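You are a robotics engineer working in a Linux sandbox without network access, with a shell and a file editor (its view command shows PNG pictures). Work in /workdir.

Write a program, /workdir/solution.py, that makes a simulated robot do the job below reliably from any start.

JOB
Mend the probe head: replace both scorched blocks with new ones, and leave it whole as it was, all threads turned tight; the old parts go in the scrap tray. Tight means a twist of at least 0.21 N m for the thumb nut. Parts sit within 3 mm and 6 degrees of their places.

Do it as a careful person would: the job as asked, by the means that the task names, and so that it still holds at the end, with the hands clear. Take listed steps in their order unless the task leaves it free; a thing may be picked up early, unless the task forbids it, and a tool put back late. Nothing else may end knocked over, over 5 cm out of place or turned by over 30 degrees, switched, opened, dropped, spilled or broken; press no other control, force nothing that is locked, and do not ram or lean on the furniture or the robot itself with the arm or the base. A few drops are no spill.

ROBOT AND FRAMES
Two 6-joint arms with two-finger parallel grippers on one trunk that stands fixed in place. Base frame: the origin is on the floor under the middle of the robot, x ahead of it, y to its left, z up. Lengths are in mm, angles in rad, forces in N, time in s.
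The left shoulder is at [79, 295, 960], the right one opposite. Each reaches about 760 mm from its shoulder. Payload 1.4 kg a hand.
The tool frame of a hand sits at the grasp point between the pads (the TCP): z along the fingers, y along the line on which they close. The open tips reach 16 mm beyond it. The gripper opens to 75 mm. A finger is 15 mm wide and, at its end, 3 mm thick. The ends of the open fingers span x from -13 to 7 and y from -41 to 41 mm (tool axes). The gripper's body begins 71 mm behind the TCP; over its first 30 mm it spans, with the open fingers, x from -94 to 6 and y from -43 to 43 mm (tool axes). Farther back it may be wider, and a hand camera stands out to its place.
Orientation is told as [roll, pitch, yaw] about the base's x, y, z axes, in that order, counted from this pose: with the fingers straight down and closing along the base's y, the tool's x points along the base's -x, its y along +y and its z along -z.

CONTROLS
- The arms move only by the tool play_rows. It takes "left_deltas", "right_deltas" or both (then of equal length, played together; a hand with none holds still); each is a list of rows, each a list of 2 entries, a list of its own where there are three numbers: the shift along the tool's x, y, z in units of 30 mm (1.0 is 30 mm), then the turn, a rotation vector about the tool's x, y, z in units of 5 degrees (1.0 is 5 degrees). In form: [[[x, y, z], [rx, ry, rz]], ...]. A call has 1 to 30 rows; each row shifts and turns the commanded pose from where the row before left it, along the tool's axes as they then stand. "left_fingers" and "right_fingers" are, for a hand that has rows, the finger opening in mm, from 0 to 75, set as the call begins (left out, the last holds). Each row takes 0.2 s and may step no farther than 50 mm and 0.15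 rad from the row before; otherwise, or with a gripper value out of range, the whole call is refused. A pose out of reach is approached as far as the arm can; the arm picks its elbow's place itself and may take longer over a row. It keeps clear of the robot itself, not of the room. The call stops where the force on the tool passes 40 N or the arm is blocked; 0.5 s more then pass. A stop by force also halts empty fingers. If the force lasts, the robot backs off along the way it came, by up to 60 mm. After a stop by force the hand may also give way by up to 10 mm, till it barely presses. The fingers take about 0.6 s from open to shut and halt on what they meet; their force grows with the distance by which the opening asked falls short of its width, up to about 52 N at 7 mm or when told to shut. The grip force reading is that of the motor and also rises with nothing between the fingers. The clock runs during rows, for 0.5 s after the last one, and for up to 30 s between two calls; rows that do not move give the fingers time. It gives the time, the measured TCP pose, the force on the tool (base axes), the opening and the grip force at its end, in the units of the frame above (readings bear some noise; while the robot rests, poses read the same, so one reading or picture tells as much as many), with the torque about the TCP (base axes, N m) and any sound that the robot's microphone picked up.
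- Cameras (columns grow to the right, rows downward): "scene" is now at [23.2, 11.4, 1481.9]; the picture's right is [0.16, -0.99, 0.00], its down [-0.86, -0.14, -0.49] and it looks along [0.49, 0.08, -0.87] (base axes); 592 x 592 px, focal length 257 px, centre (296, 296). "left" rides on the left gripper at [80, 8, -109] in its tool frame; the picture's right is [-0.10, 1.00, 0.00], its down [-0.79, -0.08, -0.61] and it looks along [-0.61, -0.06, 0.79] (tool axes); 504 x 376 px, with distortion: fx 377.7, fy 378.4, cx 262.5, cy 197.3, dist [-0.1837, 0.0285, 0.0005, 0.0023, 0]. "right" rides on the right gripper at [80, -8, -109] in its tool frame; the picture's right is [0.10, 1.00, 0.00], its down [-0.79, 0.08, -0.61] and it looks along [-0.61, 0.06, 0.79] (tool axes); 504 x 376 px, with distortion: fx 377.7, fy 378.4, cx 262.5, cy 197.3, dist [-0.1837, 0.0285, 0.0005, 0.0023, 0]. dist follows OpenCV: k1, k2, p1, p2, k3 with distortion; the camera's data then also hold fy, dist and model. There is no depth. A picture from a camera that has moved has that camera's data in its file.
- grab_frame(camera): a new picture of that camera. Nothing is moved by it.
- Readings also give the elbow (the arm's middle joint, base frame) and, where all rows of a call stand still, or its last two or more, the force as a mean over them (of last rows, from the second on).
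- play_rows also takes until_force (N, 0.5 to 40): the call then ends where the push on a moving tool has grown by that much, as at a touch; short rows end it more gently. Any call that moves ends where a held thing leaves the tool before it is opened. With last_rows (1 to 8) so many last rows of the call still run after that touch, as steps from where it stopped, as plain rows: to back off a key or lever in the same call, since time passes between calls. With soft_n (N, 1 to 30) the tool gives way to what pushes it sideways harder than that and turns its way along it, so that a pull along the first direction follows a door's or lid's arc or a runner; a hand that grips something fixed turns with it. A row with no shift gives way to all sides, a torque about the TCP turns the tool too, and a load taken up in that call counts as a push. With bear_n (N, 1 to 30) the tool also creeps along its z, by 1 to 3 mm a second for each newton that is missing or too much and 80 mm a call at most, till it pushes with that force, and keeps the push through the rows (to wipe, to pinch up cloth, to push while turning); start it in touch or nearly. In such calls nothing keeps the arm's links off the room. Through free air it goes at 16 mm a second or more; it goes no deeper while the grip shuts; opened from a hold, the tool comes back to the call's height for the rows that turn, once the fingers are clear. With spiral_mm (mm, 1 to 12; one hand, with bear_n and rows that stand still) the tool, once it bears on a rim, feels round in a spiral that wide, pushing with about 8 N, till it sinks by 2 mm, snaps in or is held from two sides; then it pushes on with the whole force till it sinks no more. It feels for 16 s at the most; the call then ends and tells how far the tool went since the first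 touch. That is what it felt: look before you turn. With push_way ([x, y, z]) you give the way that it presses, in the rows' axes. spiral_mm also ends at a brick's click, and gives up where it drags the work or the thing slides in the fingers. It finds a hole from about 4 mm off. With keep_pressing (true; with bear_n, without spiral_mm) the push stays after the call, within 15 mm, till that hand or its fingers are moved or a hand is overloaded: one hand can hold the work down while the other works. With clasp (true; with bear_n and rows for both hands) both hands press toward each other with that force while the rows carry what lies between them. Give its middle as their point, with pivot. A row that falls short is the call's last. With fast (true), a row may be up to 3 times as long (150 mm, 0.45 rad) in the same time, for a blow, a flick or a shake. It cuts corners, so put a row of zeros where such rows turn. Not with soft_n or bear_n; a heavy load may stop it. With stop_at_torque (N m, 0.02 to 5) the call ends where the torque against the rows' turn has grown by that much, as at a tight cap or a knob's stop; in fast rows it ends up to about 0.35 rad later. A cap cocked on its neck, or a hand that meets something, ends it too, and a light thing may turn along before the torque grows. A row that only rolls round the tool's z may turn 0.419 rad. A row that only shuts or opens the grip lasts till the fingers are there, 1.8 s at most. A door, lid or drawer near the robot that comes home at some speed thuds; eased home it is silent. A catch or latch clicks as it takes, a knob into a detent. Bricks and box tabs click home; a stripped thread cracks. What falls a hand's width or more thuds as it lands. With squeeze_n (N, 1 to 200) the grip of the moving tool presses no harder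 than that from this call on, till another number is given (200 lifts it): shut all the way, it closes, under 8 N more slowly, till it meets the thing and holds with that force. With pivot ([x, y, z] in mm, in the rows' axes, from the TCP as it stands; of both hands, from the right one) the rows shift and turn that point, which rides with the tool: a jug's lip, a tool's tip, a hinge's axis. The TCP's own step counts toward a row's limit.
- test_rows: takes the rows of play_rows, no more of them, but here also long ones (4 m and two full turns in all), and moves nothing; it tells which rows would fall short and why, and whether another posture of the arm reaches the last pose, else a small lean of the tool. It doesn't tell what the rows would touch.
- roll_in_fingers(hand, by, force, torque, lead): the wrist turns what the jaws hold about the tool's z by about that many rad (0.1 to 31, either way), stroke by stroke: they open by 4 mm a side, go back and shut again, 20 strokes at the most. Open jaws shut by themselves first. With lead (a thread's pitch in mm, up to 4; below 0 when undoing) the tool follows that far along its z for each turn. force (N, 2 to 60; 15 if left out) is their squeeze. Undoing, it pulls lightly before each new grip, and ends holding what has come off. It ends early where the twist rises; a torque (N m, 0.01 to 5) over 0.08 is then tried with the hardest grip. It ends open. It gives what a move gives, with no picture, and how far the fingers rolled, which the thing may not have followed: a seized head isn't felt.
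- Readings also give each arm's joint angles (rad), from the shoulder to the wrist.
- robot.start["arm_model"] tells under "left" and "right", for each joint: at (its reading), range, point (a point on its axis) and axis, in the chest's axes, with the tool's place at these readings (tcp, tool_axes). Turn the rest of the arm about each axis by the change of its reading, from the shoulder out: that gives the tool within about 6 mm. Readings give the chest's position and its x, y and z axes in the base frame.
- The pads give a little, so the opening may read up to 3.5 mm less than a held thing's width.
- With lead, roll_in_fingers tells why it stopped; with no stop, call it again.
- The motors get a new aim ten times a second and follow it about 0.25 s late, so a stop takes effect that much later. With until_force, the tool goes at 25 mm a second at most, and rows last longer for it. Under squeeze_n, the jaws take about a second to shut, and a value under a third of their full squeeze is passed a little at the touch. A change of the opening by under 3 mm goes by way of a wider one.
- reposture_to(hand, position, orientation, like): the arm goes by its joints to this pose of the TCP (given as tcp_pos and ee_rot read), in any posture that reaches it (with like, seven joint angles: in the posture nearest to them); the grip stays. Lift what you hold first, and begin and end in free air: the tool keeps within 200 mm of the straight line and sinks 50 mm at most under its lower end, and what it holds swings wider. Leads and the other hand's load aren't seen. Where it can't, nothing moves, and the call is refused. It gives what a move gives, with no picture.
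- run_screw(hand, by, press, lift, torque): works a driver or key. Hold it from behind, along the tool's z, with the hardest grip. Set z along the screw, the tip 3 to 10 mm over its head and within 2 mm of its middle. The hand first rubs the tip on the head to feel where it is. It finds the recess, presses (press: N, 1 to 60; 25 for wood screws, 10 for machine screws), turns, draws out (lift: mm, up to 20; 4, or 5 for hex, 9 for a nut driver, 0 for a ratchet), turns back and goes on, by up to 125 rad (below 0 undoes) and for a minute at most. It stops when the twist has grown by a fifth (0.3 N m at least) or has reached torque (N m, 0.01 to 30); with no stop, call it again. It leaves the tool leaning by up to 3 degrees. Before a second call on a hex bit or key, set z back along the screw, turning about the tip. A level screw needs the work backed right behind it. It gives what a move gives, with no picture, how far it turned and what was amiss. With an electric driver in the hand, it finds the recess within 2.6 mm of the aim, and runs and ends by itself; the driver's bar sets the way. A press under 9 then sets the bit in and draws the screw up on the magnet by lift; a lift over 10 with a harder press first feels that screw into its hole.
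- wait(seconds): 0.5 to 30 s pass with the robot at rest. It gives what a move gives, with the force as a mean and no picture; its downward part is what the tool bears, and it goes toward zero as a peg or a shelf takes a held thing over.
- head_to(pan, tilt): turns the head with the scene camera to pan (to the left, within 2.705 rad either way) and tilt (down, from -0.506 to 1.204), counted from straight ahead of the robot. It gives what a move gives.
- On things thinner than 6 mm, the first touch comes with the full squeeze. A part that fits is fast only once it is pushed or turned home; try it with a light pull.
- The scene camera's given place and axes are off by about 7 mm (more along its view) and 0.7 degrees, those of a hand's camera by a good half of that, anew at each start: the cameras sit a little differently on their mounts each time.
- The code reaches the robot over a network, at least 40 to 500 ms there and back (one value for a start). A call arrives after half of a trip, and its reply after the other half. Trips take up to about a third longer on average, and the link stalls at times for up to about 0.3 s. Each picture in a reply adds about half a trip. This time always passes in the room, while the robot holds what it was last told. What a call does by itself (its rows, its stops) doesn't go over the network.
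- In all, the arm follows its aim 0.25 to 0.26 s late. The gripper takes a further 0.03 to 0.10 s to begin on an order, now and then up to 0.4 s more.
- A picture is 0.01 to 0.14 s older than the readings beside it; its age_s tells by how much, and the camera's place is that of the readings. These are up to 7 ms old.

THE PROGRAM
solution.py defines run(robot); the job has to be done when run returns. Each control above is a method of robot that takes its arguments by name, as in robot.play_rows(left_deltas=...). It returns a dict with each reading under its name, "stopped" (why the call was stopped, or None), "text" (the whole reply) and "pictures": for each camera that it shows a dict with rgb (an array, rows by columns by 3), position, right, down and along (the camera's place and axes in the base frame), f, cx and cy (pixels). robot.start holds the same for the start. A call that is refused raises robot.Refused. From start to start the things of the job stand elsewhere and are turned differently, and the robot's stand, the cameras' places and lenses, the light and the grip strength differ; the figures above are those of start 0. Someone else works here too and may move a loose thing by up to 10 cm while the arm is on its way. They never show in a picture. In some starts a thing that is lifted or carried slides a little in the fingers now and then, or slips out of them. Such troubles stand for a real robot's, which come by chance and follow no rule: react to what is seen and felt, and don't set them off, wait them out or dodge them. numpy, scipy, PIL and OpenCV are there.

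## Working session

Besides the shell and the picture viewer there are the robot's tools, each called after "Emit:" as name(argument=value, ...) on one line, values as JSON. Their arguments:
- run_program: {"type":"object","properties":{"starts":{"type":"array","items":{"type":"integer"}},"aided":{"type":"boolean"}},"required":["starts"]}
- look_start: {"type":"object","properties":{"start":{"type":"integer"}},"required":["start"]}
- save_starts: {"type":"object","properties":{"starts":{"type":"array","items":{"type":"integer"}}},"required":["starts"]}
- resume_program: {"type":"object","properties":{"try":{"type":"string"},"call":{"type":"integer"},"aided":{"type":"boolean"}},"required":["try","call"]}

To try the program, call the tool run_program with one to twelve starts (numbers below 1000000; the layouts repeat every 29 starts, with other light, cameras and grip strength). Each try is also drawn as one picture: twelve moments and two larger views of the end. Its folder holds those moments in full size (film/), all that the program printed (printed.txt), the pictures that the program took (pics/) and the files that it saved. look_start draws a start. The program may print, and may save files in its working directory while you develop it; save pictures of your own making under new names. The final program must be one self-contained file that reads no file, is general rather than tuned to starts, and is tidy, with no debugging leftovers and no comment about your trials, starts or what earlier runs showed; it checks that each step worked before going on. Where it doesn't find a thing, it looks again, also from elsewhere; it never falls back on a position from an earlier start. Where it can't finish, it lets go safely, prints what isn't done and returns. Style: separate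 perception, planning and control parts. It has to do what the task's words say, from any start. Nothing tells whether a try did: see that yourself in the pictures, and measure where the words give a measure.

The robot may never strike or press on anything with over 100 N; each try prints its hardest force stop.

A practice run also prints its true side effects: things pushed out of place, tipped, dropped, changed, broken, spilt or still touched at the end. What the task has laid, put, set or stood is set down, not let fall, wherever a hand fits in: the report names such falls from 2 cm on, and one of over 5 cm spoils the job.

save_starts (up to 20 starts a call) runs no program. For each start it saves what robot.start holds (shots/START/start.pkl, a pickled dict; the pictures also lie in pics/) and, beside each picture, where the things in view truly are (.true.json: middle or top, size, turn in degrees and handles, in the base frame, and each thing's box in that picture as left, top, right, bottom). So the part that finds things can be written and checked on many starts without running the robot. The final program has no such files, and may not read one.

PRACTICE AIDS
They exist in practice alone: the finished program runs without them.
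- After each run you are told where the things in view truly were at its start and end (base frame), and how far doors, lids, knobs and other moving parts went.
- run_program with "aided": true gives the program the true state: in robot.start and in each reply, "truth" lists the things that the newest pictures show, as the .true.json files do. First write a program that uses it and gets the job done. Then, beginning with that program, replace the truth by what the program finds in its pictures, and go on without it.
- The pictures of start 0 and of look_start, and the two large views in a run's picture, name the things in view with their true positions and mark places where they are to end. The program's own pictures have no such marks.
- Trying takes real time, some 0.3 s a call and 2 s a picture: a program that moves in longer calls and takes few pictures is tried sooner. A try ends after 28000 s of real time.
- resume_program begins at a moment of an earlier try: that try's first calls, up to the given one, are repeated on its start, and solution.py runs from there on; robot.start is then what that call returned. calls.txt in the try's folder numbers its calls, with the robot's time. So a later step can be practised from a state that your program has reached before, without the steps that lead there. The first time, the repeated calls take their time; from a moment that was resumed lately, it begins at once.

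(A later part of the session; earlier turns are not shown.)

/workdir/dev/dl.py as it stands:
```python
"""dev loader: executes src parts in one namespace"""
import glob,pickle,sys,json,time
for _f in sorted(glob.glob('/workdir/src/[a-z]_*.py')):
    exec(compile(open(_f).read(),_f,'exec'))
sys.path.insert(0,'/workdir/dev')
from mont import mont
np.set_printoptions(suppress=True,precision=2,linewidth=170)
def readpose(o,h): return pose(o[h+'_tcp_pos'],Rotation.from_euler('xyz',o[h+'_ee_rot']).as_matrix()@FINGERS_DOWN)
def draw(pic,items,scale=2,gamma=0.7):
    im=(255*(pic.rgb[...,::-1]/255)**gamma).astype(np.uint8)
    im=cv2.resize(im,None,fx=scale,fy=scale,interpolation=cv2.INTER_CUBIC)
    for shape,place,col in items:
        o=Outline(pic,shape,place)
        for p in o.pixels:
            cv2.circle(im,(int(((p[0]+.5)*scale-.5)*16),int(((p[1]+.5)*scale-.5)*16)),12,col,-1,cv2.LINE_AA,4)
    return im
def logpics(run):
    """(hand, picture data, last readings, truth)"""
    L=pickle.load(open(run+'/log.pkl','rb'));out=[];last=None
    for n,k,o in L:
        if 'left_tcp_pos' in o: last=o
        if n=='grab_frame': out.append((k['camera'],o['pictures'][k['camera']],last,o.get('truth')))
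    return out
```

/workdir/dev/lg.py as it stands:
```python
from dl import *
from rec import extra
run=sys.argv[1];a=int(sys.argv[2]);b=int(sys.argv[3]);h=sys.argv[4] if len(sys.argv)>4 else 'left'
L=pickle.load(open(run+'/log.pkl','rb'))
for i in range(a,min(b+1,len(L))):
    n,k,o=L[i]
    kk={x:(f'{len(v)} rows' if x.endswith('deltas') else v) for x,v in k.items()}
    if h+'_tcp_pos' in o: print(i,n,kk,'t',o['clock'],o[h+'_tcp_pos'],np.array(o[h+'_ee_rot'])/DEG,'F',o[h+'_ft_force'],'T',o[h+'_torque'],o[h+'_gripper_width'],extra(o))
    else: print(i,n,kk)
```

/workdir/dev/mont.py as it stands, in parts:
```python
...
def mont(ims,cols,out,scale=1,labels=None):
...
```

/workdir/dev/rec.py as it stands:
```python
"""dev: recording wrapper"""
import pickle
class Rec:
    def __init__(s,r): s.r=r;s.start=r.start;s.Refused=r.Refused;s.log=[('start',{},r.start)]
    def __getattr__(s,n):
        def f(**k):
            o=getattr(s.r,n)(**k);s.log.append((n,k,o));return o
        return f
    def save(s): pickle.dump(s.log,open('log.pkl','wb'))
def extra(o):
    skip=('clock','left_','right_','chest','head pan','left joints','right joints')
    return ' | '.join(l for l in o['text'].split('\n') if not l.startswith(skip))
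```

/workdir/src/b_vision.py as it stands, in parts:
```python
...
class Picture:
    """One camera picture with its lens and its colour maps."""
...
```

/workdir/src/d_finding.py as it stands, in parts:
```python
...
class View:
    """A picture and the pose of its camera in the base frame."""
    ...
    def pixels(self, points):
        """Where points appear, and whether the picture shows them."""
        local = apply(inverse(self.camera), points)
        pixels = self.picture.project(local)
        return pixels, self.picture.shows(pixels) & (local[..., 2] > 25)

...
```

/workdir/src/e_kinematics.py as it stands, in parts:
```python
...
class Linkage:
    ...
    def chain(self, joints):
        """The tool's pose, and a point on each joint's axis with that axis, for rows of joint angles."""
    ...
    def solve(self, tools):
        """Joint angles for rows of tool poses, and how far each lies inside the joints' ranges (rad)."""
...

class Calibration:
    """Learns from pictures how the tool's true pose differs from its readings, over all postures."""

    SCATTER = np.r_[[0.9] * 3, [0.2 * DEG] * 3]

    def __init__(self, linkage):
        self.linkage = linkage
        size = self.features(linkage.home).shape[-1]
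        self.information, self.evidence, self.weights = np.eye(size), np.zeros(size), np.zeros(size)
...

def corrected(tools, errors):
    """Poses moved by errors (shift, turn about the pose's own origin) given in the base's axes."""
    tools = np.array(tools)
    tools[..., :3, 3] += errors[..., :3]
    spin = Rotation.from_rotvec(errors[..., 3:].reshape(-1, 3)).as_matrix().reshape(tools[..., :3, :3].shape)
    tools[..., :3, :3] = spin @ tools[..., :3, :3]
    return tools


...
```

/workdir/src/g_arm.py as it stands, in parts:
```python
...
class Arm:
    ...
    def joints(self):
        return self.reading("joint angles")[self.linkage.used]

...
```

View /workdir/start0/pics/000_scene.png

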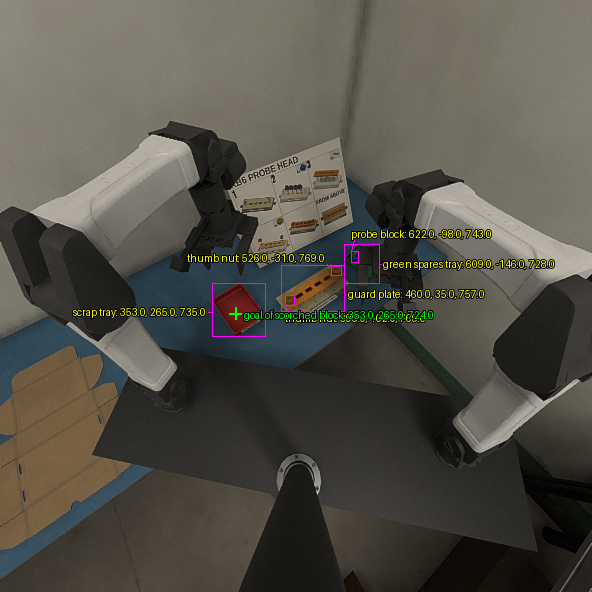

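```bash
cd /workdir; ls runs/005_start23/pics | head -80 | tr '\n' ' '; cat dev/mont.py; cd dev; python - <<'E'
from dl import *
P=logpics('/workdir/runs/005_start23')
print(len(P))
ims=[np.asarray(p[1]['rgb'])[...,::-1].copy() for p in P]
mont([ims[i] for i in (0,4,8,12,16,20,24,27,30)],3,'/workdir/v/a.png',1.0)
E
```

```text
000_left.json 000_left.png 000_right.json 000_right.png 000_scene.json 000_scene.png 003_right.json 003_right.png 006_right.json 006_right.png 008_right.json 008_right.png 010_right.json 010_right.png 013_right.json 013_right.png 015_right.json 015_right.png 017_right.json 017_right.png 020_right.json 020_right.png 022_right.json 022_right.png 025_right.json 025_right.png 027_right.json 027_right.png 029_right.json 029_right.png 032_right.json 032_right.png 034_right.json 034_right.png 036_right.json 036_right.png 039_right.json 039_right.png 041_right.json 041_right.png 043_right.json 043_right.png 045_right.json 045_right.png 048_right.json 048_right.png 050_right.json 050_right.png 052_right.json 052_right.png 055_right.json 055_right.png 057_right.json 057_right.png 059_right.json 059_right.png 062_right.json 062_right.png 064_right.json 064_right.png 066_right.json 066_right.png 069_right.json 069_right.png 071_right.json 071_right.png 073_right.json 073_right.png import sys,cv2,numpy as np
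def mont(ims,cols,out,scale=1,labels=None):
    h=max(i.shape[0] for i in ims);w=max(i.shape[1] for i in ims)
    rows=(len(ims)+cols-1)//cols
    M=np.zeros((rows*h,cols*w,3),np.uint8)
    for k,i in enumerate(ims):
        i=i.copy()
        if labels: cv2.putText(i,str(labels[k]),(4,16),cv2.FONT_HERSHEY_SIMPLEX,0.5,(0,255,255),1)
        M[k//cols*h:k//cols*h+i.shape[0],k%cols*w:k%cols*w+i.shape[1]]=i
    if scale!=1: M=cv2.resize(M,None,fx=scale,fy=scale,interpolation=cv2.INTER_CUBIC if scale>1 else cv2.INTER_AREA)
    cv2.imwrite(out,M)
if __name__=='__main__':
    out=sys.argv[1];cols=int(sys.argv[2]);sc=float(sys.argv[3])
    fs=sys.argv[4:]
    mont([cv2.imread(f) for f in fs],cols,out,sc,['/'.join(f.split('/')[-3:]).replace('/pics','')[-28:] for f in fs])
31
```

View /workdir/v/a.png

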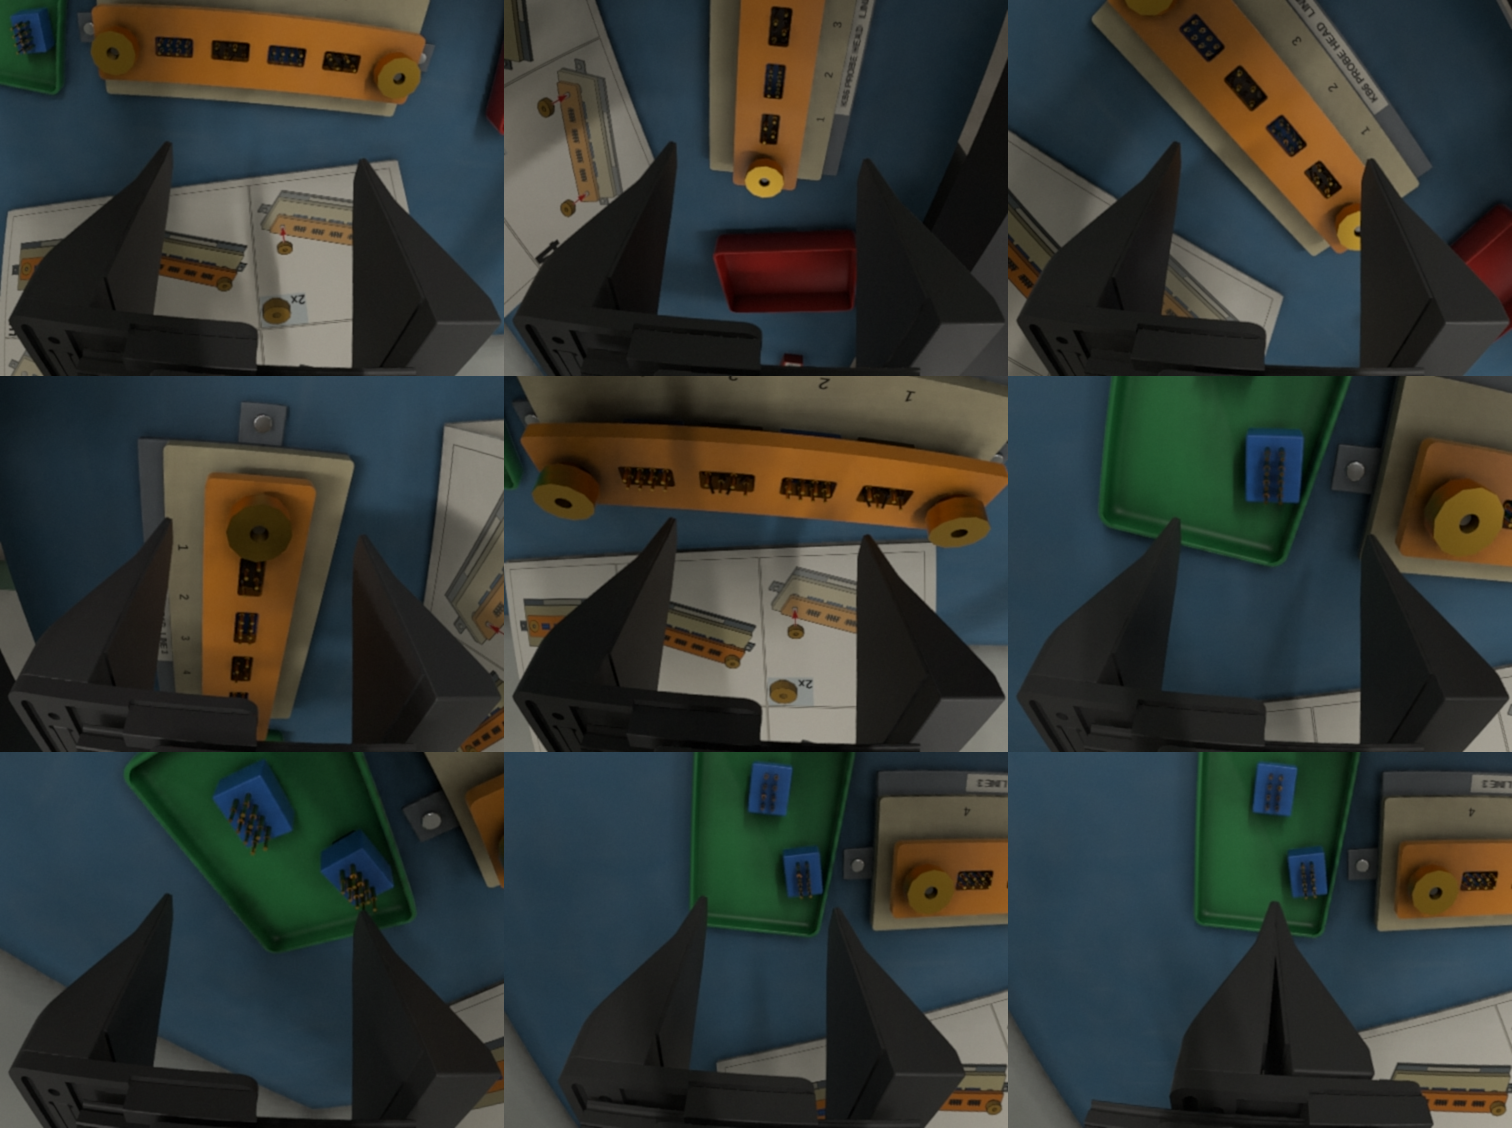

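```bash
cd /workdir; cut -c1-200 runs/005_start23/printed.txt | head -50; echo; cut -c1-220 runs/010_start14/printed.txt | head -40; echo; cut -c1-200 runs/011_start14/printed.txt | tail -40
```

```text
left cmd [ 250.  300. 1000.] err [ 1.2 -0.4  0.2] [ 0.29 -0.17  0.17] F [1.3, -0.4, 1.2] w 74.9 t 3.0 []
right cmd [ 300. -300.  900.] err [-0.8  0.1  1.3] [0.29 0.12 0.46] F [1.3, -0.1, 0.1] w 74.9 t 4.4 []
right cmd [ 300. -300.  810.] err [-0.7 -0.9  0.7] [0.29 0.   0.23] F [-0.3, 0.2, 0.7] w 74.9 t 5.8 []
right cmd [ 300. -300.  900.] err [ 1.3  0.5 -1.5] [ 0.08  0.24 -0.42] F [0.2, -0.1, -0.5] w 74.9 t 8.0 []
right cmd [ 300. -300.  810.] err [-2.   2.6  0.7] [ 0.08  0.08 -0.02] F [0.6, 0.2, 2.3] w 74.9 t 9.4 []
right cmd [ 300. -300.  900.] err [-1.5 -0.2 -1.5] [ 0.11  0.11 -0.39] F [0.3, -0.5, -1.5] w 74.9 t 11.6 []
right cmd [ 300. -300.  810.] err [-1.9 -0.5  3.8] [ 0.11 -0.   -0.27] F [0.1, 0.4, 1.4] w 74.9 t 13.0 []
right cmd [ 300. -394.  805.] err [-3.3  0.8  1.6] [-0.11  0.17 -0.39] F [-1.0, 1.1, 0.1] w 74.9 t 14.6 []
right cmd [ 300. -206.  805.] err [-2.8  0.5  0.8] [ 0.4  -0.11  0.13] F [-1.9, -0.5, 0.6] w 74.9 t 16.8 []
right cmd [ 300. -300.  860.] err [-0.5  0.5 -0.6] [ 0.63 -0.08  0.39] F [-2.5, -0.5, 0.4] w 74.9 t 19.0 []
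right cmd [ 300. -300.  880.] err [ 0.2 -0.1  0.3] [-0.11  0.28  0.15] F [1.3, -0.4, -0.2] w 74.9 t 22.6 []
right cmd [ 300. -300.  850.] err [-0.6  2.   2.1] [0.11 0.17 0.5 ] F [1.2, -0.3, 0.5] w 74.9 t 24.8 []
right cmd [ 300. -394.  805.] err [-0.3  0.   2.5] [-0.    0.29  0.1 ] F [-1.1, 1.4, 0.2] w 74.9 t 26.4 []
right cmd [ 300. -206.  805.] err [-0.1  2.9  0.3] [0.23 0.12 0.62] F [-2.1, -0.2, 0.1] w 74.9 t 28.6 []
right cmd [ 300. -206.  805.] err [-0.9  0.7  0.8] [ 0.14  0.14 -0.32] F [0.2, -0.4, -0.3] w 74.9 t 30.8 []
right cmd [ 300. -206.  805.] err [-1.3  0.   0.9] [-0.11  0.03 -0.25] F [-1.9, -0.8, 1.1] w 74.9 t 33.0 []
right cmd [ 300. -300.  805.] err [-3.6 -0.4  0.7] [ 0.    0.23 -0.52] F [1.3, 0.2, -1.0] w 74.9 t 34.6 []
right cmd [ 260. -300.  800.] err [22.2 -0.1  3.5] [-0.1   9.33 -0.06] F [1.9, 0.5, -0.5] w 74.9 t 35.8 []
right cmd [ 260. -360.  800.] err [21.9  4.1  3.8] [-0.24  8.99 -0.26] F [-1.1, 0.2, 0.3] w 74.9 t 37.0 []
right cmd [ 300. -394.  805.] err [23.2  4.  -1.3] [0.09 8.94 0.28] F [-2.9, 0.2, 0.3] w 74.9 t 39.0 []
right cmd [ 297. -471.  840.] err [27.3  5.6  0.3] [-0.1   8.77 -0.16] F [-3.2, 0.1, 0.3] w 74.9 t 40.5 []
right cmd [ 297. -471.  785.] err [21.1  5.3  2.6] [ 0.    8.77 -0.06] F [1.0, -0.4, 0.6] w 74.9 t 41.6 []
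right cmd [ 297. -471.  785.] err [19.8  4.6 -1.1] [0.35 9.11 0.65] F [1.5, -0.2, -1.1] w 74.9 t 45.2 []
right cmd [ 297. -471.  790.] err [21.2  5.3 -2. ] [0.33 9.24 0.24] F [1.2, -1.1, -1.5] w 74.9 t 47.1 []
right cmd [ 239. -489.  785.] err [21.8  4.   8.1] [-0.16  8.99 -0.06] F [-1.0, 1.2, 0.4] w 74.9 t 49.0 []
right cmd [ 239. -489.  790.] err [21.6  3.8  8.3] [ 0.13  9.37 -0.12] F [1.8, -1.7, -0.7] w 74.9 t 51.5 []
right cmd [ 239. -489.  790.] err [21.2  3.6  7.9] [-0.01  9.12 -0.19] F [0.4, -1.2, -0.5] w 74.9 t 53.8 []
right cmd [ 239. -489.  860.] err [34.2  4.8  8.3] [0.15 8.81 0.31] F [-2.7, 1.3, -0.2] w 74.9 t 55.8 []
right cmd [ 239. -489.  860.] err [34.3  4.3  8.4] [0.13 8.7  0.19] F [-1.0, 0.6, -0.6] w 49.9 t 57.8 []
right cmd [ 239. -489.  860.] err [34.6  4.6  8.5] [-0.14  8.86  0.33] F [0.4, -0.4, 0.4] w 30.1 t 59.8 []
right cmd [ 239. -489.  860.] err [34.   4.   8.2] [-0.14  8.86  0.33] F [-0.1, 0.4, 0.3] w 24.0 t 61.8 []
right cmd [ 239. -489.  860.] err [34.   4.1  8.3] [-0.08  8.85  0.32] F [-0.4, 0.9, 0.1] w 0.0 t 63.8 []

[8] grip t=222.3 lag [-0.11 -1.52 -0.22] [-0.21 -0.27 -0.12] F [0.2 0.3 0.2] T [0.04 0.03 0.03] w 28.9 53.6 
[9] stroke 0 t=224.8 lag [-0.25  0.33 -0.57] [ 0.41 -0.21 -0.3 ] F [2.2 0.3 0.5] T [-0.05  0.04 -0.02] w 28.9 53.4 
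[12] grip t=230.2 lag [ 0.03 -1.07  0.36] [ 0.15 -0.03  0.07] F [-1.1  0.3 -1.3] T [ 0.01 -0.01  0.  ] w 28.9 53.6 
[13] stroke 1 t=232.8 lag [-0.15  0.63 -0.5 ] [ 0.16 -0.25 -0.58] F [ 3.1 -0.8 -1.9] T [ 0.03  0.01 -0.02] w 28.9 53.6 
[14]  t=233.8 lag [ 0.45  0.43 -1.3 ] [ 0.18 -0.37 -0.4 ] F [ 0.5  0.9 -2.2] T [-0.04 -0.04 -0.03] w 28.9 53.7 
([323.0, 101.0, 788.0], 174.0, 0)
nut 0.8345612271541483 [ 0.01 -0.13 19.53] [323.54 100.77 788.02] ([323.0, 101.0, 788.0], 174.0, 0)
nut 0.8447911528144055 [ 0.07 -0.13 19.47] [323.31 100.88 781.97] ([323.0, 101.0, 782.0], 175.0, 0)
[22]  t=237.7 lag [-0.27 -0.39  1.18] [-0.12  0.21  0.48] F [ 0.8 -1.2 -0.2] T [0.02 0.03 0.  ] w 28.9 53.9 
[23] spiral t=255.8 lag [ 0.53  2.91 -5.62] [-1.81  2.6   0.59] F [-3.3 -2.2  7.6] T [ 0.07 -0.2   0.  ] w 28.5 52.4 the left tool went since the first touch: [-0.8, 1.3, -4.5]
[323.26 103.55 775.11] ([322.0, 102.0, 777.0], 177.0, 0)
[25] in 0 t=260.2 lag [-0.16  4.29 -0.07] [ 1.29 -0.13 -0.15] F [-2.9 -6.2 23.9] T [0.2  0.43 0.04] w 28.5 52.5 
([322.0, 102.0, 776.0], 27.0, 0)
[30] in 1 t=269.3 lag [-2.36 -5.11 -6.05] [-0.97  0.86  0.31] F [-6.4 -7.5 11. ] T [ 0.08 -0.22  0.08] w 27.0 35.5 
([322.0, 102.0, 776.0], -57.0, 0)
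[35] in 2 t=278.6 lag [34.54 -2.51  1.57] [-4.22 -5.67 -0.62] F [ 6.4 -4.5 -1.7] T [0.1  0.01 0.15] w 23.6 0.1 
([322.0, 102.0, 777.0], 162.0, 0)
[40] in 3 t=287.5 lag [35.64  0.79  2.59] [-3.2  -5.85 -0.3 ] F [ 5.6 -4.4  0.8] T [0.04 0.06 0.12] w 23.9 0.0 
[44] in 4 t=296.0 lag [35.55  1.59  2.71] [-3.41 -5.88 -0.39] F [ 7.5 -4.4  2. ] T [0.08 0.07 0.13] w 23.2 0.0 
([322.0, 102.0, 778.0], -114.0, 6)
[49] in 5 t=305.0 lag [34.65 -0.81  1.23] [-3.41 -5.88 -0.28] F [ 5.6 -3.   2. ] T [0.02 0.02 0.15] w 23.6 0.1 
[53] in 6 t=313.2 lag [34.15 -0.62  3.15] [-3.53 -6.13 -0.37] F [ 6.8 -4.4  3. ] T [0.1  0.09 0.13] w 22.8 0.1 
[57] in 7 t=322.2 lag [33.35 -2.12  1.77] [-3.83 -5.54 -0.54] F [ 6.5 -4.8  1.4] T [0.08 0.09 0.17] w 23.2 0.1 
[61] in 8 t=330.7 lag [33.65 -2.22  2.7 ] [-3.94 -5.62 -0.64] F [ 5.6 -4.7  2.8] T [0.   0.07 0.13] w 23.6 0.1 
([322.0, 102.0, 778.0], -43.0, 4)
[66] in 9 t=339.6 lag [36.65  1.58  1.82] [-2.76 -6.89 -0.47] F [ 7.5 -3.  -0.8] T [-0.01  0.13  0.11] w 23.2 0.0 
[70] in 10 t=348.2 lag [34.66 -2.82  2.04] [-3.87 -6.22 -0.97] F [ 7.9 -5.3 -2.7] T [ 0.09 -0.03  0.11] w 23.2 0.1 
[74] in 11 t=357.3 lag [0. 0. 0.] [0. 0. 0.] F [-1.   1.3  0.8] T [-0.01 -0.04 -0.03] w 23.9 0.1 stopped in row 9 (left hand): the torque grew by the amount asked; the commanded pose is now the measured one
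([322.0, 102.0, 777.0], -4.0, 0)
[76] open t=358.8 lag [ 5.2 -2.6  1.9] [-0.63 -1.34 -0.1 ] F [ 3.2 -0.9  3.1] T [0.03 0.14 0.07] w 39.5 0.0 
([322.0, 102.0, 777.0], -4.0, 0)
Traceback (most recent call last):
  File "/workdir/src/g_arm.py", line 20, in call
    reply = getattr(self.robot, name)(**arguments)
  File "/workdir/dev/rec.py", line 7, in f
    o=getattr(s.r,n)(**k);s.log.append((n,k,o));return o

[83] back t=361.8 lag [0.   0.07 0.16] [-0.02  0.09 -0.07] F [ 0.9 -0.6 -0.6] T [ 0.   -0.03  0.  ] w 39.9 0.0 
[84] hard grip t=362.9 lag [0.4  0.47 0.36] [-0.02  0.09  0.21] F [ 0.  -1.8  0.3] T [-0.01  0.   -0.06] w 28.9 55.3 
CHECKPOINT t call 84
[85] tight 0 t=363.8 lag [0.18 0.35 0.28] [0.01 0.42 1.61] F [-5.5  1.1 -0.7] T [-0.28 -0.4   0.24] w 28.9 54.8 
[86] tight 1 t=364.8 lag [-0.63 -0.88  0.39] [0.   0.38 1.82] F [-1.9  1.2  0.2] T [-0.28 -0.27  0.27] w 28.9 54.8 
[87] tight 2 t=365.7 lag [-0.65 -0.89  0.51] [0.06 0.45 2.42] F [-4.5  2.4 -0.2] T [-0.39 -0.11  0.36] w 28.9 54.9 
[88] tight 3 t=366.6 lag [-0.56 -1.01  0.33] [0.06 0.61 2.62] F [-4.3  2.  -0.2] T [-0.3  -0.2   0.32] w 28.9 54.8 
([322.0, 102.0, 769.0], -63.0, 0)
[90] tight 4 t=368.0 lag [-0.47 -1.03  0.45] [0.07 0.78 2.82] F [-2.9  2.1 -0.5] T [-0.22 -0.15  0.43] w 28.9 54.8 
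[91] tight 5 t=369.0 lag [-0.37 -1.04  0.17] [0.17 0.72 3.71] F [-3.6  3.2  0.2] T [-0.49 -0.23  0.53] w 28.9 55.5 
[92] tight 6 t=370.0 lag [-0.48 -1.25  0.4 ] [0.19 0.7  4.14] F [-0.8  0.7  0.5] T [0.13 0.21 0.49] w 28.9 54.9 
[93] tight 7 t=370.9 lag [-0.48 -1.17  0.32] [0.14 0.84 4.18] F [-2.   1.4 -1. ] T [-0.11 -0.05  0.58] w 28.9 55.4 
([322.0, 102.0, 769.0], -70.0, 0)
[95] tight 8 t=372.3 lag [-0.48 -1.08  0.35] [0.21 0.82 4.2 ] F [-4.5  3.1 -0.5] T [-0.14 -0.13  0.69] w 28.9 55.3 
[96] tight 9 t=373.2 lag [-0.77 -0.9   0.57] [0.15 0.84 3.38] F [-2.8 -0.2 -0.9] T [ 0.   -0.05  0.49] w 28.5 55.1 
[97] tight 10 t=374.1 lag [-0.36 -0.92  0.6 ] [0.06 0.57 3.35] F [-2.8  1.4 -0.4] T [0.14 0.1  0.47] w 28.5 55.1 
[98] tight 11 t=375.1 lag [-0.05 -0.54  0.82] [-0.1   0.3   2.75] F [-1.8  0.2 -0.2] T [0.21 0.15 0.27] w 28.1 55.0 
([322.0, 102.0, 769.0], -71.0, 0)
[100] tight 12 t=376.3 lag [ 0.36 -0.57  0.75] [0.04 0.07 1.81] F [-3.9  3.4 -0.1] T [-0.38 -0.15  0.19] w 27.7 55.2 
[101] tight 13 t=377.4 lag [ 1.77 -0.29  0.98] [-0.02  0.05  1.72] F [ 2.4 -3.2  0. ] T [0.37 0.18 0.12] w 27.0 54.9 
[102] tight 14 t=378.3 lag [ 1.09 -0.43  0.8 ] [ 0.26 -0.02  2.55] F [-2.   2.  -0.7] T [-0.04  0.05  0.31] w 27.0 55.5 
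[103] tight 15 t=379.3 lag [ 1.71 -0.47  0.92] [0.13 0.02 3.33] F [-1.6 -0.4 -0.5] T [0.13 0.11 0.43] w 27.0 54.8 
([322.0, 102.0, 769.0], -72.0, 0)
[105] tight 16 t=380.6 lag [ 2.04 -0.71  1.05] [ 0.22 -0.01  4.04] F [-2.  -0.4  0.1] T [0.27 0.07 0.54] w 27.0 55.3 
[106] tight 17 t=381.5 lag [ 1.96 -1.06  0.87] [0.19 0.02 4.82] F [-2.1  2.5  0.1] T [0.15 0.08 0.69] w 27.0 54.1 
[107] tight 18 t=382.5 lag [ 2.09 -1.32  0.79] [ 0.22 -0.01  5.02] F [-0.3  1.6 -0.8] T [-0.1   0.19  0.89] w 27.0 54.8 
[108] tight 19 t=383.4 lag [ 2.02 -1.18  1.11] [ 0.22 -0.1   5.51] F [-0.3  2.5 -0.3] T [-0.04  0.12  0.84] w 27.0 55.7 
([322.0, 102.0, 769.0], -77.0, 0)
[110] tight 20 t=384.8 lag [ 2.45 -1.54  1.03] [ 0.35 -0.11  6.  ] F [2.2 0.  0.8] T [0.06 0.07 0.95] w 27.0 54.7 
[111] tight 21 t=385.7 lag [ 2.18 -1.61  1.04] [ 0.4  -0.16  6.44] F [-0.6  1.8  0.3] T [-0.16  0.13  0.98] w 27.0 54.8 
[112] tight 22 t=386.7 lag [ 2.32 -1.89  1.06] [ 0.41 -0.15  6.41] F [0.1 3.2 0. ] T [-0.19  0.12  1.01] w 27.0 55.1 
[113] tight 23 t=387.6 lag [ 2.35 -2.17  1.17] [ 0.42 -0.27  6.9 ] F [0.4 2.7 0.9] T [-0.15  0.07  1.1 ] w 27.0 55.3 
([322.0, 102.0, 769.0], -83.0, 0)
[115] tight 24 t=388.8 lag [ 2.89 -2.25  1.48] [ 0.34 -0.29  6.19] F [2.1 0.7 0.1] T [-0.18  0.08  0.93] w 27.4 54.6 
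[116] tight 25 t=389.9 lag [ 2.92 -2.24  1.19] [ 0.2  -0.28  6.22] F [-0.5  2.9 -0.6] T [-0.23  0.04  1.02] w 27.7 55.2 
[117] tight 26 t=390.8 lag [ 3.36 -2.73  0.99] [ 0.22 -0.42  5.74] F [-0.5  2.2  0.3] T [-0.12  0.05  0.89] w 27.7 55.5 
[118] tight 27 t=391.8 lag [ 3.79 -2.93  1.19] [ 0.08 -0.47  5.48] F [-0.1  1.6  0.4] T [ 0.05 -0.07  0.8 ] w 28.1 55.3 
([322.0, 102.0, 769.0], -85.0, 0)
[120] tight 28 t=393.1 lag [ 3.92 -3.63  0.99] [-0.11 -0.68  5.4 ] F [ 3.3 -1.2  2.1] T [-0.19  0.11  0.81] w 28.1 54.8 
[121] tight 29 t=394.0 lag [ 3.96 -3.74  0.89] [-0.32 -0.67  4.97] F [-1.5  0.9 -0.5] T [-0.01 -0.13  0.57] w 28.1 55.1 
```

```bash
cd /workdir/dev; python lg.py /workdir/runs/008_start14 1 50 left | cut -c1-230
```

```text
1 play_rows {'left_deltas': '8 rows'} t 2.3 [201.0, 331.0, 990.6] [ 0.23 -0.23  9.8 ] F [0.7, 0.8, 1.2] T [-0.02, 0.0, -0.02] 74.9 
2 play_rows {'right_deltas': '12 rows'} t 5.4 [200.9, 330.9, 990.5] [ 0.11 -0.23  9.8 ] F [0.7, 1.0, 0.4] T [0.02, -0.04, -0.02] 74.9 
3 play_rows {'left_deltas': '14 rows'} t 8.9 [259.1, 133.1, 929.8] [ -0.29   0.23 -20.11] F [-1.3, 1.2, -0.3] T [0.05, 0.0, 0.01] 74.9 
4 grab_frame {'camera': 'left'}
5 play_rows {'left_deltas': '8 rows'} t 11.7 [317.5, 51.0, 851.8] [ -0.11   0.29 -10.37] F [-3.3, 1.7, 0.5] T [0.02, 0.0, -0.01] 74.9 
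6 grab_frame {'camera': 'left'}
7 play_rows {'left_deltas': '10 rows'} t 15.0 [311.7, 87.9, 818.7] [-2.69  2.01 31.68] F [0.8, -0.7, -0.2] T [0.0, 0.0, -0.01] 74.9 
8 grab_frame {'camera': 'left'}
9 play_rows {'left_deltas': '17 rows'} t 19.6 [316.9, 95.1, 807.9] [ -3.5   -1.72 -34.49] F [-1.4, 0.6, -0.4] T [-0.02, 0.02, 0.04] 74.9 
10 grab_frame {'camera': 'left'}
11 play_rows {'left_deltas': '18 rows'} t 24.3 [312.4, 97.8, 806.3] [   0.11   -3.67 -107.72] F [1.0, -1.2, -0.2] T [-0.05, 0.0, 0.01] 74.9 
12 grab_frame {'camera': 'left'}
13 play_rows {'left_deltas': '3 rows'} t 26.0 [311.8, 98.7, 799.9] [   0.8    -3.78 -114.59] F [1.2, -1.4, 0.1] T [0.03, 0.02, 0.04] 74.9 
14 play_rows {'left_deltas': '2 rows', 'left_fingers': 40.0} t 27.2 [313.6, 96.3, 781.6] [   1.09   -3.78 -114.88] F [1.0, 0.6, 1.4] T [0.01, 0.02, 0.02] 39.9 
15 grab_frame {'camera': 'left'}
16 play_rows {'left_deltas': '1 rows'} t 28.5 [313.8, 96.7, 780.1] [   1.09   -3.84 -115.11] F [0.2, 0.7, 0.2] T [-0.01, 0.01, -0.02] 39.9 
17 play_rows {'left_deltas': '1 rows', 'squeeze_n': 25, 'left_fingers': 0.0} t 30.0 [314.1, 97.0, 779.6] [   1.09   -3.72 -115.22] F [0.3, 1.3, 2.0] T [0.09, 0.11, 0.01] 27.7 
18 play_rows {'left_deltas': '1 rows'} t 31.0 [313.6, 96.4, 780.0] [   0.92   -4.07 -113.39] F [-1.9, 2.6, -1.1] T [-0.09, -0.01, 0.02] 27.7 
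19 play_rows {'left_deltas': '1 rows'} t 32.0 [313.8, 96.5, 779.9] [   0.52   -3.78 -111.5 ] F [-1.4, 2.3, -1.9] T [-0.14, -0.08, -0.03] 27.4 
20 play_rows {'left_deltas': '1 rows'} t 33.0 [314.1, 96.8, 779.8] [   0.57   -3.9  -110.29] F [-1.3, 0.9, 0.6] T [0.19, 0.2, -0.11] 27.4 
21 play_rows {'left_deltas': '1 rows'} t 33.9 [314.3, 97.1, 779.7] [   0.63   -3.78 -107.89] F [-0.7, 2.0, -0.4] T [0.21, 0.28, -0.03] 27.4 
22 play_rows {'left_deltas': '1 rows'} t 35.0 [314.2, 96.9, 779.7] [   0.29   -3.78 -105.48] F [-1.6, 2.2, 0.2] T [-0.06, -0.1, -0.07] 27.4 
23 play_rows {'left_deltas': '1 rows'} t 35.9 [313.8, 96.1, 779.9] [   0.23   -3.67 -103.71] F [-0.5, 2.1, -3.6] T [-0.09, -0.11, -0.02] 27.4 
24 play_rows {'left_deltas': '1 rows'} t 36.9 [313.9, 96.9, 779.9] [   0.     -3.78 -101.41] F [-1.2, 2.5, -3.9] T [-0.08, -0.27, -0.04] 27.4 
25 play_rows {'left_deltas': '1 rows'} t 37.8 [314.0, 96.9, 779.9] [ -0.17  -3.72 -99.58] F [-3.5, 3.3, -2.9] T [-0.04, -0.26, -0.03] 27.4 
26 play_rows {'left_deltas': '1 rows'} t 38.7 [313.8, 96.0, 779.8] [ -0.11  -3.67 -97.8 ] F [-0.2, 1.4, -1.0] T [0.16, 0.29, -0.05] 27.4 
27 play_rows {'left_deltas': '1 rows'} t 39.7 [313.9, 96.0, 779.9] [ -0.11  -3.72 -95.91] F [1.6, 0.1, 0.7] T [0.11, 0.3, -0.05] 27.4 
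28 grab_frame {'camera': 'left'}
29 play_rows {'left_deltas': '18 rows'} t 44.4 [320.0, 97.3, 784.9] [-3.21  2.01 34.32] F [1.5, -0.1, 0.7] T [-0.11, -0.22, -0.06] 27.4 
30 play_rows {'left_deltas': '1 rows'} t 45.3 [319.7, 96.9, 785.4] [-3.21  2.01 34.49] F [0.5, -0.6, -5.9] T [-0.07, 0.07, -0.08] 27.4 
31 grab_frame {'camera': 'left'}
32 play_rows {'left_deltas': '1 rows'} t 46.6 [319.9, 97.2, 784.6] [-3.21  2.01 34.49] F [0.9, 0.3, 0.0] T [-0.12, 0.03, -0.05] 27.4 
33 play_rows {'left_deltas': '1 rows', 'left_fingers': 40.0} t 47.7 [320.9, 97.0, 785.4] [-3.09  2.01 34.61] F [-0.4, 0.0, 0.6] T [0.02, -0.03, -0.04] 40.3 
34 play_rows {'left_deltas': '9 rows', 'fast': True} t 50.3 [312.6, 97.1, 780.3] [   0.52   -3.67 -114.59] F [1.2, -1.0, -1.0] T [-0.01, 0.01, 0.05] 40.3 
35 play_rows {'left_deltas': '1 rows', 'left_fingers': 0.0} t 51.8 [313.2, 96.0, 781.5] [   1.03   -3.9  -114.99] F [1.5, -0.9, 2.6] T [0.2, 0.17, 0.04] 28.9 
36 play_rows {'left_deltas': '21 rows'} t 56.7 [319.8, 96.7, 786.2] [-2.98  2.12 34.26] F [0.9, 0.8, 2.0] T [-0.21, -0.1, -0.03] 28.9 
37 play_rows {'left_deltas': '1 rows'} t 57.7 [319.5, 96.4, 786.8] [-2.98  2.12 34.26] F [-0.2, 1.0, -4.0] T [-0.26, -0.06, 0.02] 28.9 
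38 grab_frame {'camera': 'left'}
39 play_rows {'left_deltas': '1 rows'} t 59.0 [319.6, 96.3, 785.8] [-2.98  2.12 34.26] F [1.8, 1.0, 3.4] T [-0.12, -0.01, -0.02] 28.9 
40 play_rows {'left_deltas': '1 rows', 'left_fingers': 40.0} t 60.1 [318.5, 97.1, 785.4] [-3.09  2.06 34.49] F [1.9, -0.6, -0.6] T [0.02, 0.04, -0.03] 39.5 
41 play_rows {'left_deltas': '9 rows', 'fast': True} t 62.7 [312.2, 96.6, 781.8] [   0.8    -3.78 -114.71] F [1.2, -1.2, -1.6] T [-0.02, 0.02, 0.02] 39.5 
42 play_rows {'left_deltas': '1 rows', 'left_fingers': 0.0} t 64.2 [313.5, 95.9, 782.1] [   0.92   -3.78 -114.99] F [0.2, 0.1, 0.4] T [0.08, 0.12, 0.02] 29.3 
43 play_rows {'left_deltas': '21 rows'} t 69.2 [320.4, 96.8, 786.6] [-3.21  1.89 34.38] F [3.2, -0.7, 4.4] T [0.15, 0.0, -0.05] 29.3 
44 play_rows {'left_deltas': '1 rows'} t 70.1 [320.0, 96.8, 787.4] [-3.21  1.89 34.49] F [1.4, -0.6, -4.8] T [0.02, 0.13, -0.06] 29.3 
45 grab_frame {'camera': 'left'}
46 play_rows {'left_deltas': '1 rows'} t 71.4 [319.9, 96.6, 786.9] [-3.21  1.89 34.49] F [1.3, -0.3, 1.4] T [0.11, 0.13, -0.02] 29.3 
47 play_rows {'left_deltas': '1 rows', 'left_fingers': 40.0} t 72.5 [319.8, 95.6, 786.7] [-3.32  2.23 34.49] F [0.3, 0.4, -0.3] T [-0.02, 0.01, 0.01] 40.3 
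48 play_rows {'left_deltas': '9 rows', 'fast': True} t 75.0 [312.6, 96.5, 781.9] [   0.69   -3.78 -114.88] F [1.5, -2.0, -1.0] T [-0.03, 0.02, -0.02] 40.3 
49 play_rows {'left_deltas': '1 rows', 'left_fingers': 0.0} t 76.6 [313.1, 96.1, 782.1] [   0.8    -3.9  -115.11] F [-0.2, 0.1, 0.0] T [-0.04, -0.13, -0.03] 27.4 
50 play_rows {'left_deltas': '21 rows'} t 81.5 [320.4, 96.7, 786.5] [-3.21  1.83 34.49] F [4.0, -0.9, 1.2] T [0.24, 0.29, -0.05] 27.4 
```

```bash
cd /workdir/dev; python - <<'E'
from dl import *
d=pickle.load(open('/workdir/shots/0/start.pkl','rb'))
for k,v in d['arm_model']['right'].items(): print(k,v)
import collections
for s in range(29):
    T={}
    for c in ['scene','left','right']:
        for t in json.load(open(f'/workdir/shots/{s}/pics/000_{c}.true.json'))['things']:
            if 'centre' in t: T[(t['name'],tuple(t['centre']))]=t
    for r in glob.glob(f'/workdir/runs/012_start{s}'):
        for h,dd,last,tr in logpics(r):
            for t in tr or []:
                if 'centre' in t: T[(t['name'],tuple(t['centre']))]=t
    out=[]
    for k in sorted(T):
        t=T[k]
        if t['name'] in('thumb nut','scorched block'): continue
        if t['name']=='probe block' and t['centre'][2]>745: continue
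        out.append(f"{t['name'][:7]} {int(t['centre'][0])},{int(t['centre'][1])},{int(t['yaw'])}")
    print(s,' | '.join(out))
E
```

```text
at [0.54681, 0.28362, 0.0, 1.50709, 1.34408, 1.56416, 0.54437]
range [[-2.58309, 3.01942], [-1.53589, 2.05949], [0.0, 0.0], [0.03491, 3.05433], [-1.53589, 1.53589], [0.03491, 3.10669], [-2.05949, 2.05949]]
point [[60.0, -300.0, -40.9], [77.1, -289.6, 0.0], [77.1, -289.6, 0.0], [140.2, -251.2, 253.5], [355.6, -120.0, 258.6], [389.8, -99.3, 184.8], [356.1, -119.5, 149.3]]
axis [[0.0, 0.0, 1.0], [-0.5199, 0.8542, 0.0], [0.0, 0.0, 0.0], [-0.5199, 0.8542, 0.0], [-0.5199, 0.8542, 0.0], [-0.8542, -0.5199, -0.0068], [0.0024, 0.0092, -1.0]]
slides [False, False, False, False, False, False, False]
tcp [312.4, -118.4, 18.2]
tool_axes [[-1.0, -0.0024, -0.0024], [-0.0025, 1.0, 0.0092], [0.0024, 0.0092, -1.0]]Traceback (most recent call last):
  File "<stdin>", line 19, in <module>
KeyError: 'yaw'
```

```bash
cd /workdir/dev; cat > truths.py <<'E'
from dl import *
def truths(s):
    T={}
    for c in ['scene','left','right']:
        for t in json.load(open(f'/workdir/shots/{s}/pics/000_{c}.true.json'))['things']:
            if 'centre' in t: T[(t['name'],tuple(t['centre']))]=t
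    for r in glob.glob(f'/workdir/runs/012_start{s}'):
        for h,dd,last,tr in logpics(r):
            for t in tr or []:
                if 'centre' in t: T[(t['name'],tuple(t['centre']))]=t
    return [T[k] for k in sorted(T)]
if __name__=='__main__':
  for s in range(29):
    out=[]
    for t in truths(s):
        if t['name'] in('thumb nut','scorched block'): continue
        if t['name']=='probe block' and t['centre'][2]>745: continue
        out.append(f"{t['name'][:7]} {int(t['centre'][0])},{int(t['centre'][1])},{t.get('yaw')}")
    print(s,' | '.join(out))
E
python truths.py
```

```text
0 green s 609,-146,-33.0 | guard p 460,35,-45.0 | mailer -113,594,-45.0 | mailer  -47,660,None | mailer  -179,528,None | mailer  -88,439,None | mailer  100,643,None | mailer  -18,499,None | probe b 592,-173,57.0 | probe b 622,-98,129.0 | scrap t 353,265,-43.0
1 green s 540,-192,-63.0 | guard p 424,0,-45.0 | leaflet 592,194,-34.0 | mailer -148,559,-45.0 | mailer  -82,625,None | mailer  7,533,None | mailer  -123,404,None | mailer  64,608,None | mailer  -53,463,None | probe b 506,-237,81.0 | probe b 548,-183,-94.0 | scrap t 231,203,-49.0
2 fuse ca 430,435,-95.0 | green s 509,-316,-83.0 | guard p 500,-50,-90.0 | mailer  398,623,None | mailer  490,546,None | probe b 477,-320,7.0 | probe b 541,-312,13.0 | scrap t 562,153,-100.0 | screw c 530,438,-87.0
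3 green s 562,-200,-45.0 | guard p 424,0,-45.0 | leaflet 615,162,-65.0 | mailer -148,559,-45.0 | mailer  -82,625,None | mailer  7,533,None | mailer  -123,404,None | mailer  64,608,None | mailer  -53,463,None | probe b 539,-222,45.0 | probe b 588,-162,86.0 | scrap t 218,151,-70.0
4 green s 583,-208,-32.0 | guard p 460,-35,-45.0 | leaflet 612,178,-24.0 | mailer -113,523,-45.0 | mailer  -47,589,None | mailer  -179,458,None | mailer  17,654,None | mailer  -88,368,None | mailer  100,573,None | probe b 593,-157,-77.0 | probe b 631,-182,146.0 | scrap t 271,136,-54.0
5 guard p 424,0,-45.0 | leaflet 663,161,-35.0 | mailer -148,559,-45.0 | mailer  -83,624,None | mailer  -214,493,None | mailer  6,533,None | mailer  -123,404,None | mailer  64,608,None | mailer  -53,463,None | probe b 628,-179,32.0 | probe b 682,-145,38.0 | scrap t 198,121,-44.0
6 guard p 460,35,-45.0 | leaflet 562,241,-37.0 | mailer -113,594,-45.0 | mailer  -179,528,None | mailer  -88,439,None | mailer  100,643,None | mailer  -18,499,None | probe b 614,-185,-136.0 | probe b 637,-85,132.0 | scrap t 297,151,138.0
7 green s 599,-198,-72.0 | guard p 460,-35,-45.0 | leaflet 748,77,-38.0 | mailer -113,523,-45.0 | mailer  -47,589,None | mailer  -179,458,None | mailer  -88,368,None | mailer  100,573,None | probe b 569,-208,18.0 | probe b 629,-189,24.0 | scrap t 326,175,-28.0
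8 green s 655,-142,-24.0 | guard p 495,71,-45.0 | leaflet 602,233,-47.0 | mailer -78,629,-45.0 | mailer  -143,564,None | mailer  135,679,None | mailer  18,534,None | probe b 642,-172,66.0 | probe b 645,-116,136.0 | scrap t 290,207,-33.0
9 green s 625,-104,-64.0 | guard p 460,35,-45.0 | leaflet 640,218,-38.0 | probe b 597,-119,26.0 | probe b 654,-90,32.0 | scrap t 271,218,-57.0
10 guard p 495,-71,-45.0 | mailer -78,488,-45.0 | mailer  -12,554,None | mailer  -143,422,None | mailer  -103,643,None | mailer  -233,513,None | mailer  -173,583,None | mailer  53,618,None | mailer  135,537,None | mailer  115,680,None | probe b 658,-233,-111.0 | probe b 695,-255,44.0 | scrap t 394,187,-37.0
11 green s 592,-238,-72.0 | guard p 460,-35,-45.0 | leaflet 616,82,-39.0 | probe b 561,-248,18.0 | probe b 633,-198,155.0 | scrap t 234,130,-43.0
12 green s 510,-311,-98.0 | guard p 500,-50,-90.0 | probe b 478,-307,-8.0 | probe b 541,-316,-2.0 | scrap t 581,190,-100.0
13 green s 603,-198,-13.0 | guard p 424,0,-45.0 | leaflet 618,126,-56.0 | probe b 587,-142,103.0 | probe b 620,-255,-116.0 | scrap t 259,216,-58.0
14 green s 554,-188,-56.0 | guard p 389,35,-45.0 | leaflet 550,282,-48.0 | probe b 521,-176,-31.0 | probe b 581,-170,40.0 | scrap t 246,232,-29.0
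15 guard p 460,35,-45.0 | leaflet 642,168,-32.0 | probe b 537,-147,16.0 | probe b 596,-146,17.0 | scrap t 270,158,-7.0
16 green s 699,-132,-8.0 | guard p 460,-35,-45.0 | leaflet 497,197,-51.0 | mailer -113,523,-45.0 | mailer  -47,589,None | mailer  -179,458,None | mailer  -63,736,None | mailer  17,654,None | mailer  -88,368,None | mailer  100,573,None | probe b 704,-100,88.0 | probe b 722,-171,82.0 | scrap t 269,124,-47.0
17 green s 682,-202,-39.0 | guard p 460,-35,-45.0 | leaflet 657,105,-44.0 | probe b 677,-173,66.0 | probe b 715,-204,100.0 | scrap t 270,139,-73.0
18 guard p 460,35,-45.0 | leaflet 596,286,-37.0 | probe b 564,-154,-150.0 | probe b 626,-191,-65.0 | scrap t 302,227,-70.0
19 guard p 424,71,-45.0 | leaflet 524,308,-50.0 | probe b 643,-70,175.0 | probe b 676,-18,88.0 | scrap t 238,251,-35.0
20 green s 591,-134,-76.0 | guard p 460,35,-45.0 | leaflet 526,279,-40.0 | probe b 560,-141,14.0 | probe b 621,-103,138.0 | scrap t 286,144,-31.0
21 green s 665,-109,-7.0 | guard p 460,35,-45.0 | leaflet 550,292,-47.0 | probe b 674,-163,-8.0 | probe b 698,-64,-147.0 | scrap t 255,216,-57.0
22 guard p 424,0,-45.0 | leaflet 627,125,-32.0 | probe b 515,-185,-66.0 | probe b 603,-170,-69.0 | scrap t 200,116,-43.0
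23 fuse ca 230,185,-95.0 | green s 271,-495,-101.0 | guard p 300,-300,-90.0 | leaflet 545,-338,-76.0 | mailer 290,500,-90.0 | mailer  197,500,None | mailer  198,373,None | mailer  290,296,None | mailer  290,365,None | mailer  290,330,None | probe b 239,-489,-11.0 | probe b 297,-471,3.0 | scrap t 263,-48,-79.0 | screw c 330,188,-87.0
24 fuse ca 430,435,-95.0 | green s 447,-323,-76.0 | guard p 500,-50,-90.0 | probe b 398,-308,57.0 | probe b 467,-294,-39.0 | scrap t 531,178,-91.0 | screw c 530,438,-87.0
25 guard p 460,-35,-45.0 | leaflet 642,78,-47.0 | probe b 621,-248,-178.0 | probe b 651,-187,60.0 | scrap t 227,124,-80.0
26 guard p 424,0,-45.0 | leaflet 626,195,-42.0 | probe b 524,-181,18.0 | probe b 585,-162,24.0 | scrap t 224,106,-50.0
27 green s 635,-161,-49.0 | guard p 460,35,-45.0 | leaflet 506,235,-46.0 | probe b 642,-119,-84.0 | probe b 660,-175,148.0 | scrap t 250,196,-19.0
28 green s 652,-224,-42.0 | guard p 495,-71,-45.0 | probe b 621,-264,148.0 | probe b 667,-168,179.0 | scrap t 401,137,-66.0
```

```bash
cd /workdir/src; python - <<'E'
import re
p='e_kinematics.py';s=open(p).read()
a=s.index('class Calibration:');b=s.index('def corrected(')
new='''class ArmModel:
    """An arm's linkage, and what pictures have taught about how the tool's true pose differs from its readings."""

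    SCATTER = np.r_[[0.9] * 3, [0.2 * DEG] * 3]

    def __init__(self, side, linkage):
        self.side, self.linkage = side, linkage
        size = self.features(linkage.home).shape[-1]
        self.information, self.evidence, self.weights = np.eye(size), np.zeros(size), np.zeros(size)
        self.local_error, self.local_place = np.zeros(6), linkage.tool

    def features(self, joints):
        """The error (shift, turn) at the tool for each cause: joint offsets, sag, the tool's and the arm's mount."""
        tool, points, ways = self.linkage.chain(joints)
        place, axes = tool[..., None, :3, 3], np.swapaxes(tool[..., :3, :3], -1, -2)
        joint = np.concatenate([np.cross(ways, place - points), ways], -1)
        world, none = np.broadcast_to(np.eye(3), axes.shape), np.zeros(axes.shape)
        causes = [joint * np.array([1, 1, 1.5, 2.5, 2.5, 3])[:, None] * DEG, joint * joint[..., 2:3] / 400 * DEG,
                  np.concatenate([axes, none], -1), np.concatenate([none, axes], -1) * 0.3 * DEG,
                  np.concatenate([world, none], -1) * 8,
                  np.concatenate([np.cross(world, place - [400, 0, 780]), world], -1) * DEG]
        return np.swapaxes(np.concatenate(causes, -2), -1, -2)

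    def error(self, joints, read):
        """The learnt error, with what the last picture showed beyond it while the hand stays near."""
        far = (np.linalg.norm(read[..., :3, 3] - self.local_place[:3, 3], axis=-1) / 120
               + np.linalg.norm(read[..., :3, :3] - self.local_place[:3, :3], axis=(-1, -2)))
        return self.features(joints) @ self.weights + np.exp(-far ** 2)[..., None] * self.local_error

    def doubt(self, joints):
        """A square root of the error's covariance."""
        features = self.features(joints)
        return np.linalg.cholesky(features @ np.linalg.solve(self.information, features.T) + np.diag(self.SCATTER ** 2))

    def learn(self, joints, read, error, information):
        features = self.features(joints)
        trust = np.linalg.solve(np.eye(6) + information @ np.diag(self.SCATTER ** 2), information)
        self.information += features.T @ trust @ features
        self.evidence += features.T @ trust @ error
        self.weights = np.linalg.solve(self.information, self.evidence)
        self.local_error, self.local_place = error - features @ self.weights, read

    def true_pose(self, joints):
        read = self.linkage.chain(joints)[0]
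        return corrected(read, self.error(joints, read))

    def aim(self, targets, rounds=3):
        """For true poses: the poses to command, their joint angles, and the room left in the joints."""
        read = np.array(targets)
        for _ in range(rounds):
            read = corrected(targets, -self.error(self.linkage.solve(read)[0], read))
        return (read, *self.linkage.solve(read))


'''
s=s[:a]+new+s[b:]
open(p,'w').write(s)
E
cd ../dev; python - <<'E'
from dl import *
h,d,last,tr=logpics('/workdir/runs/012_start3')[1]
pic=Picture(d);V=View(pic,pic.given_pose)
im=draw(pic,[],2)
for z,c in((893,(0,255,255)),(870,(0,0,255))):
    P=np.array([[150,-400,z],[150,400,z],[-100,400,z],[-100,-400,z]],float)
    px=V.pixels(P)[0]*2
    cv2.polylines(im,[px.astype(np.int32)],True,c,1)
cv2.imwrite('/workdir/v/a.png',im)
E
```

```text
(no output)
```

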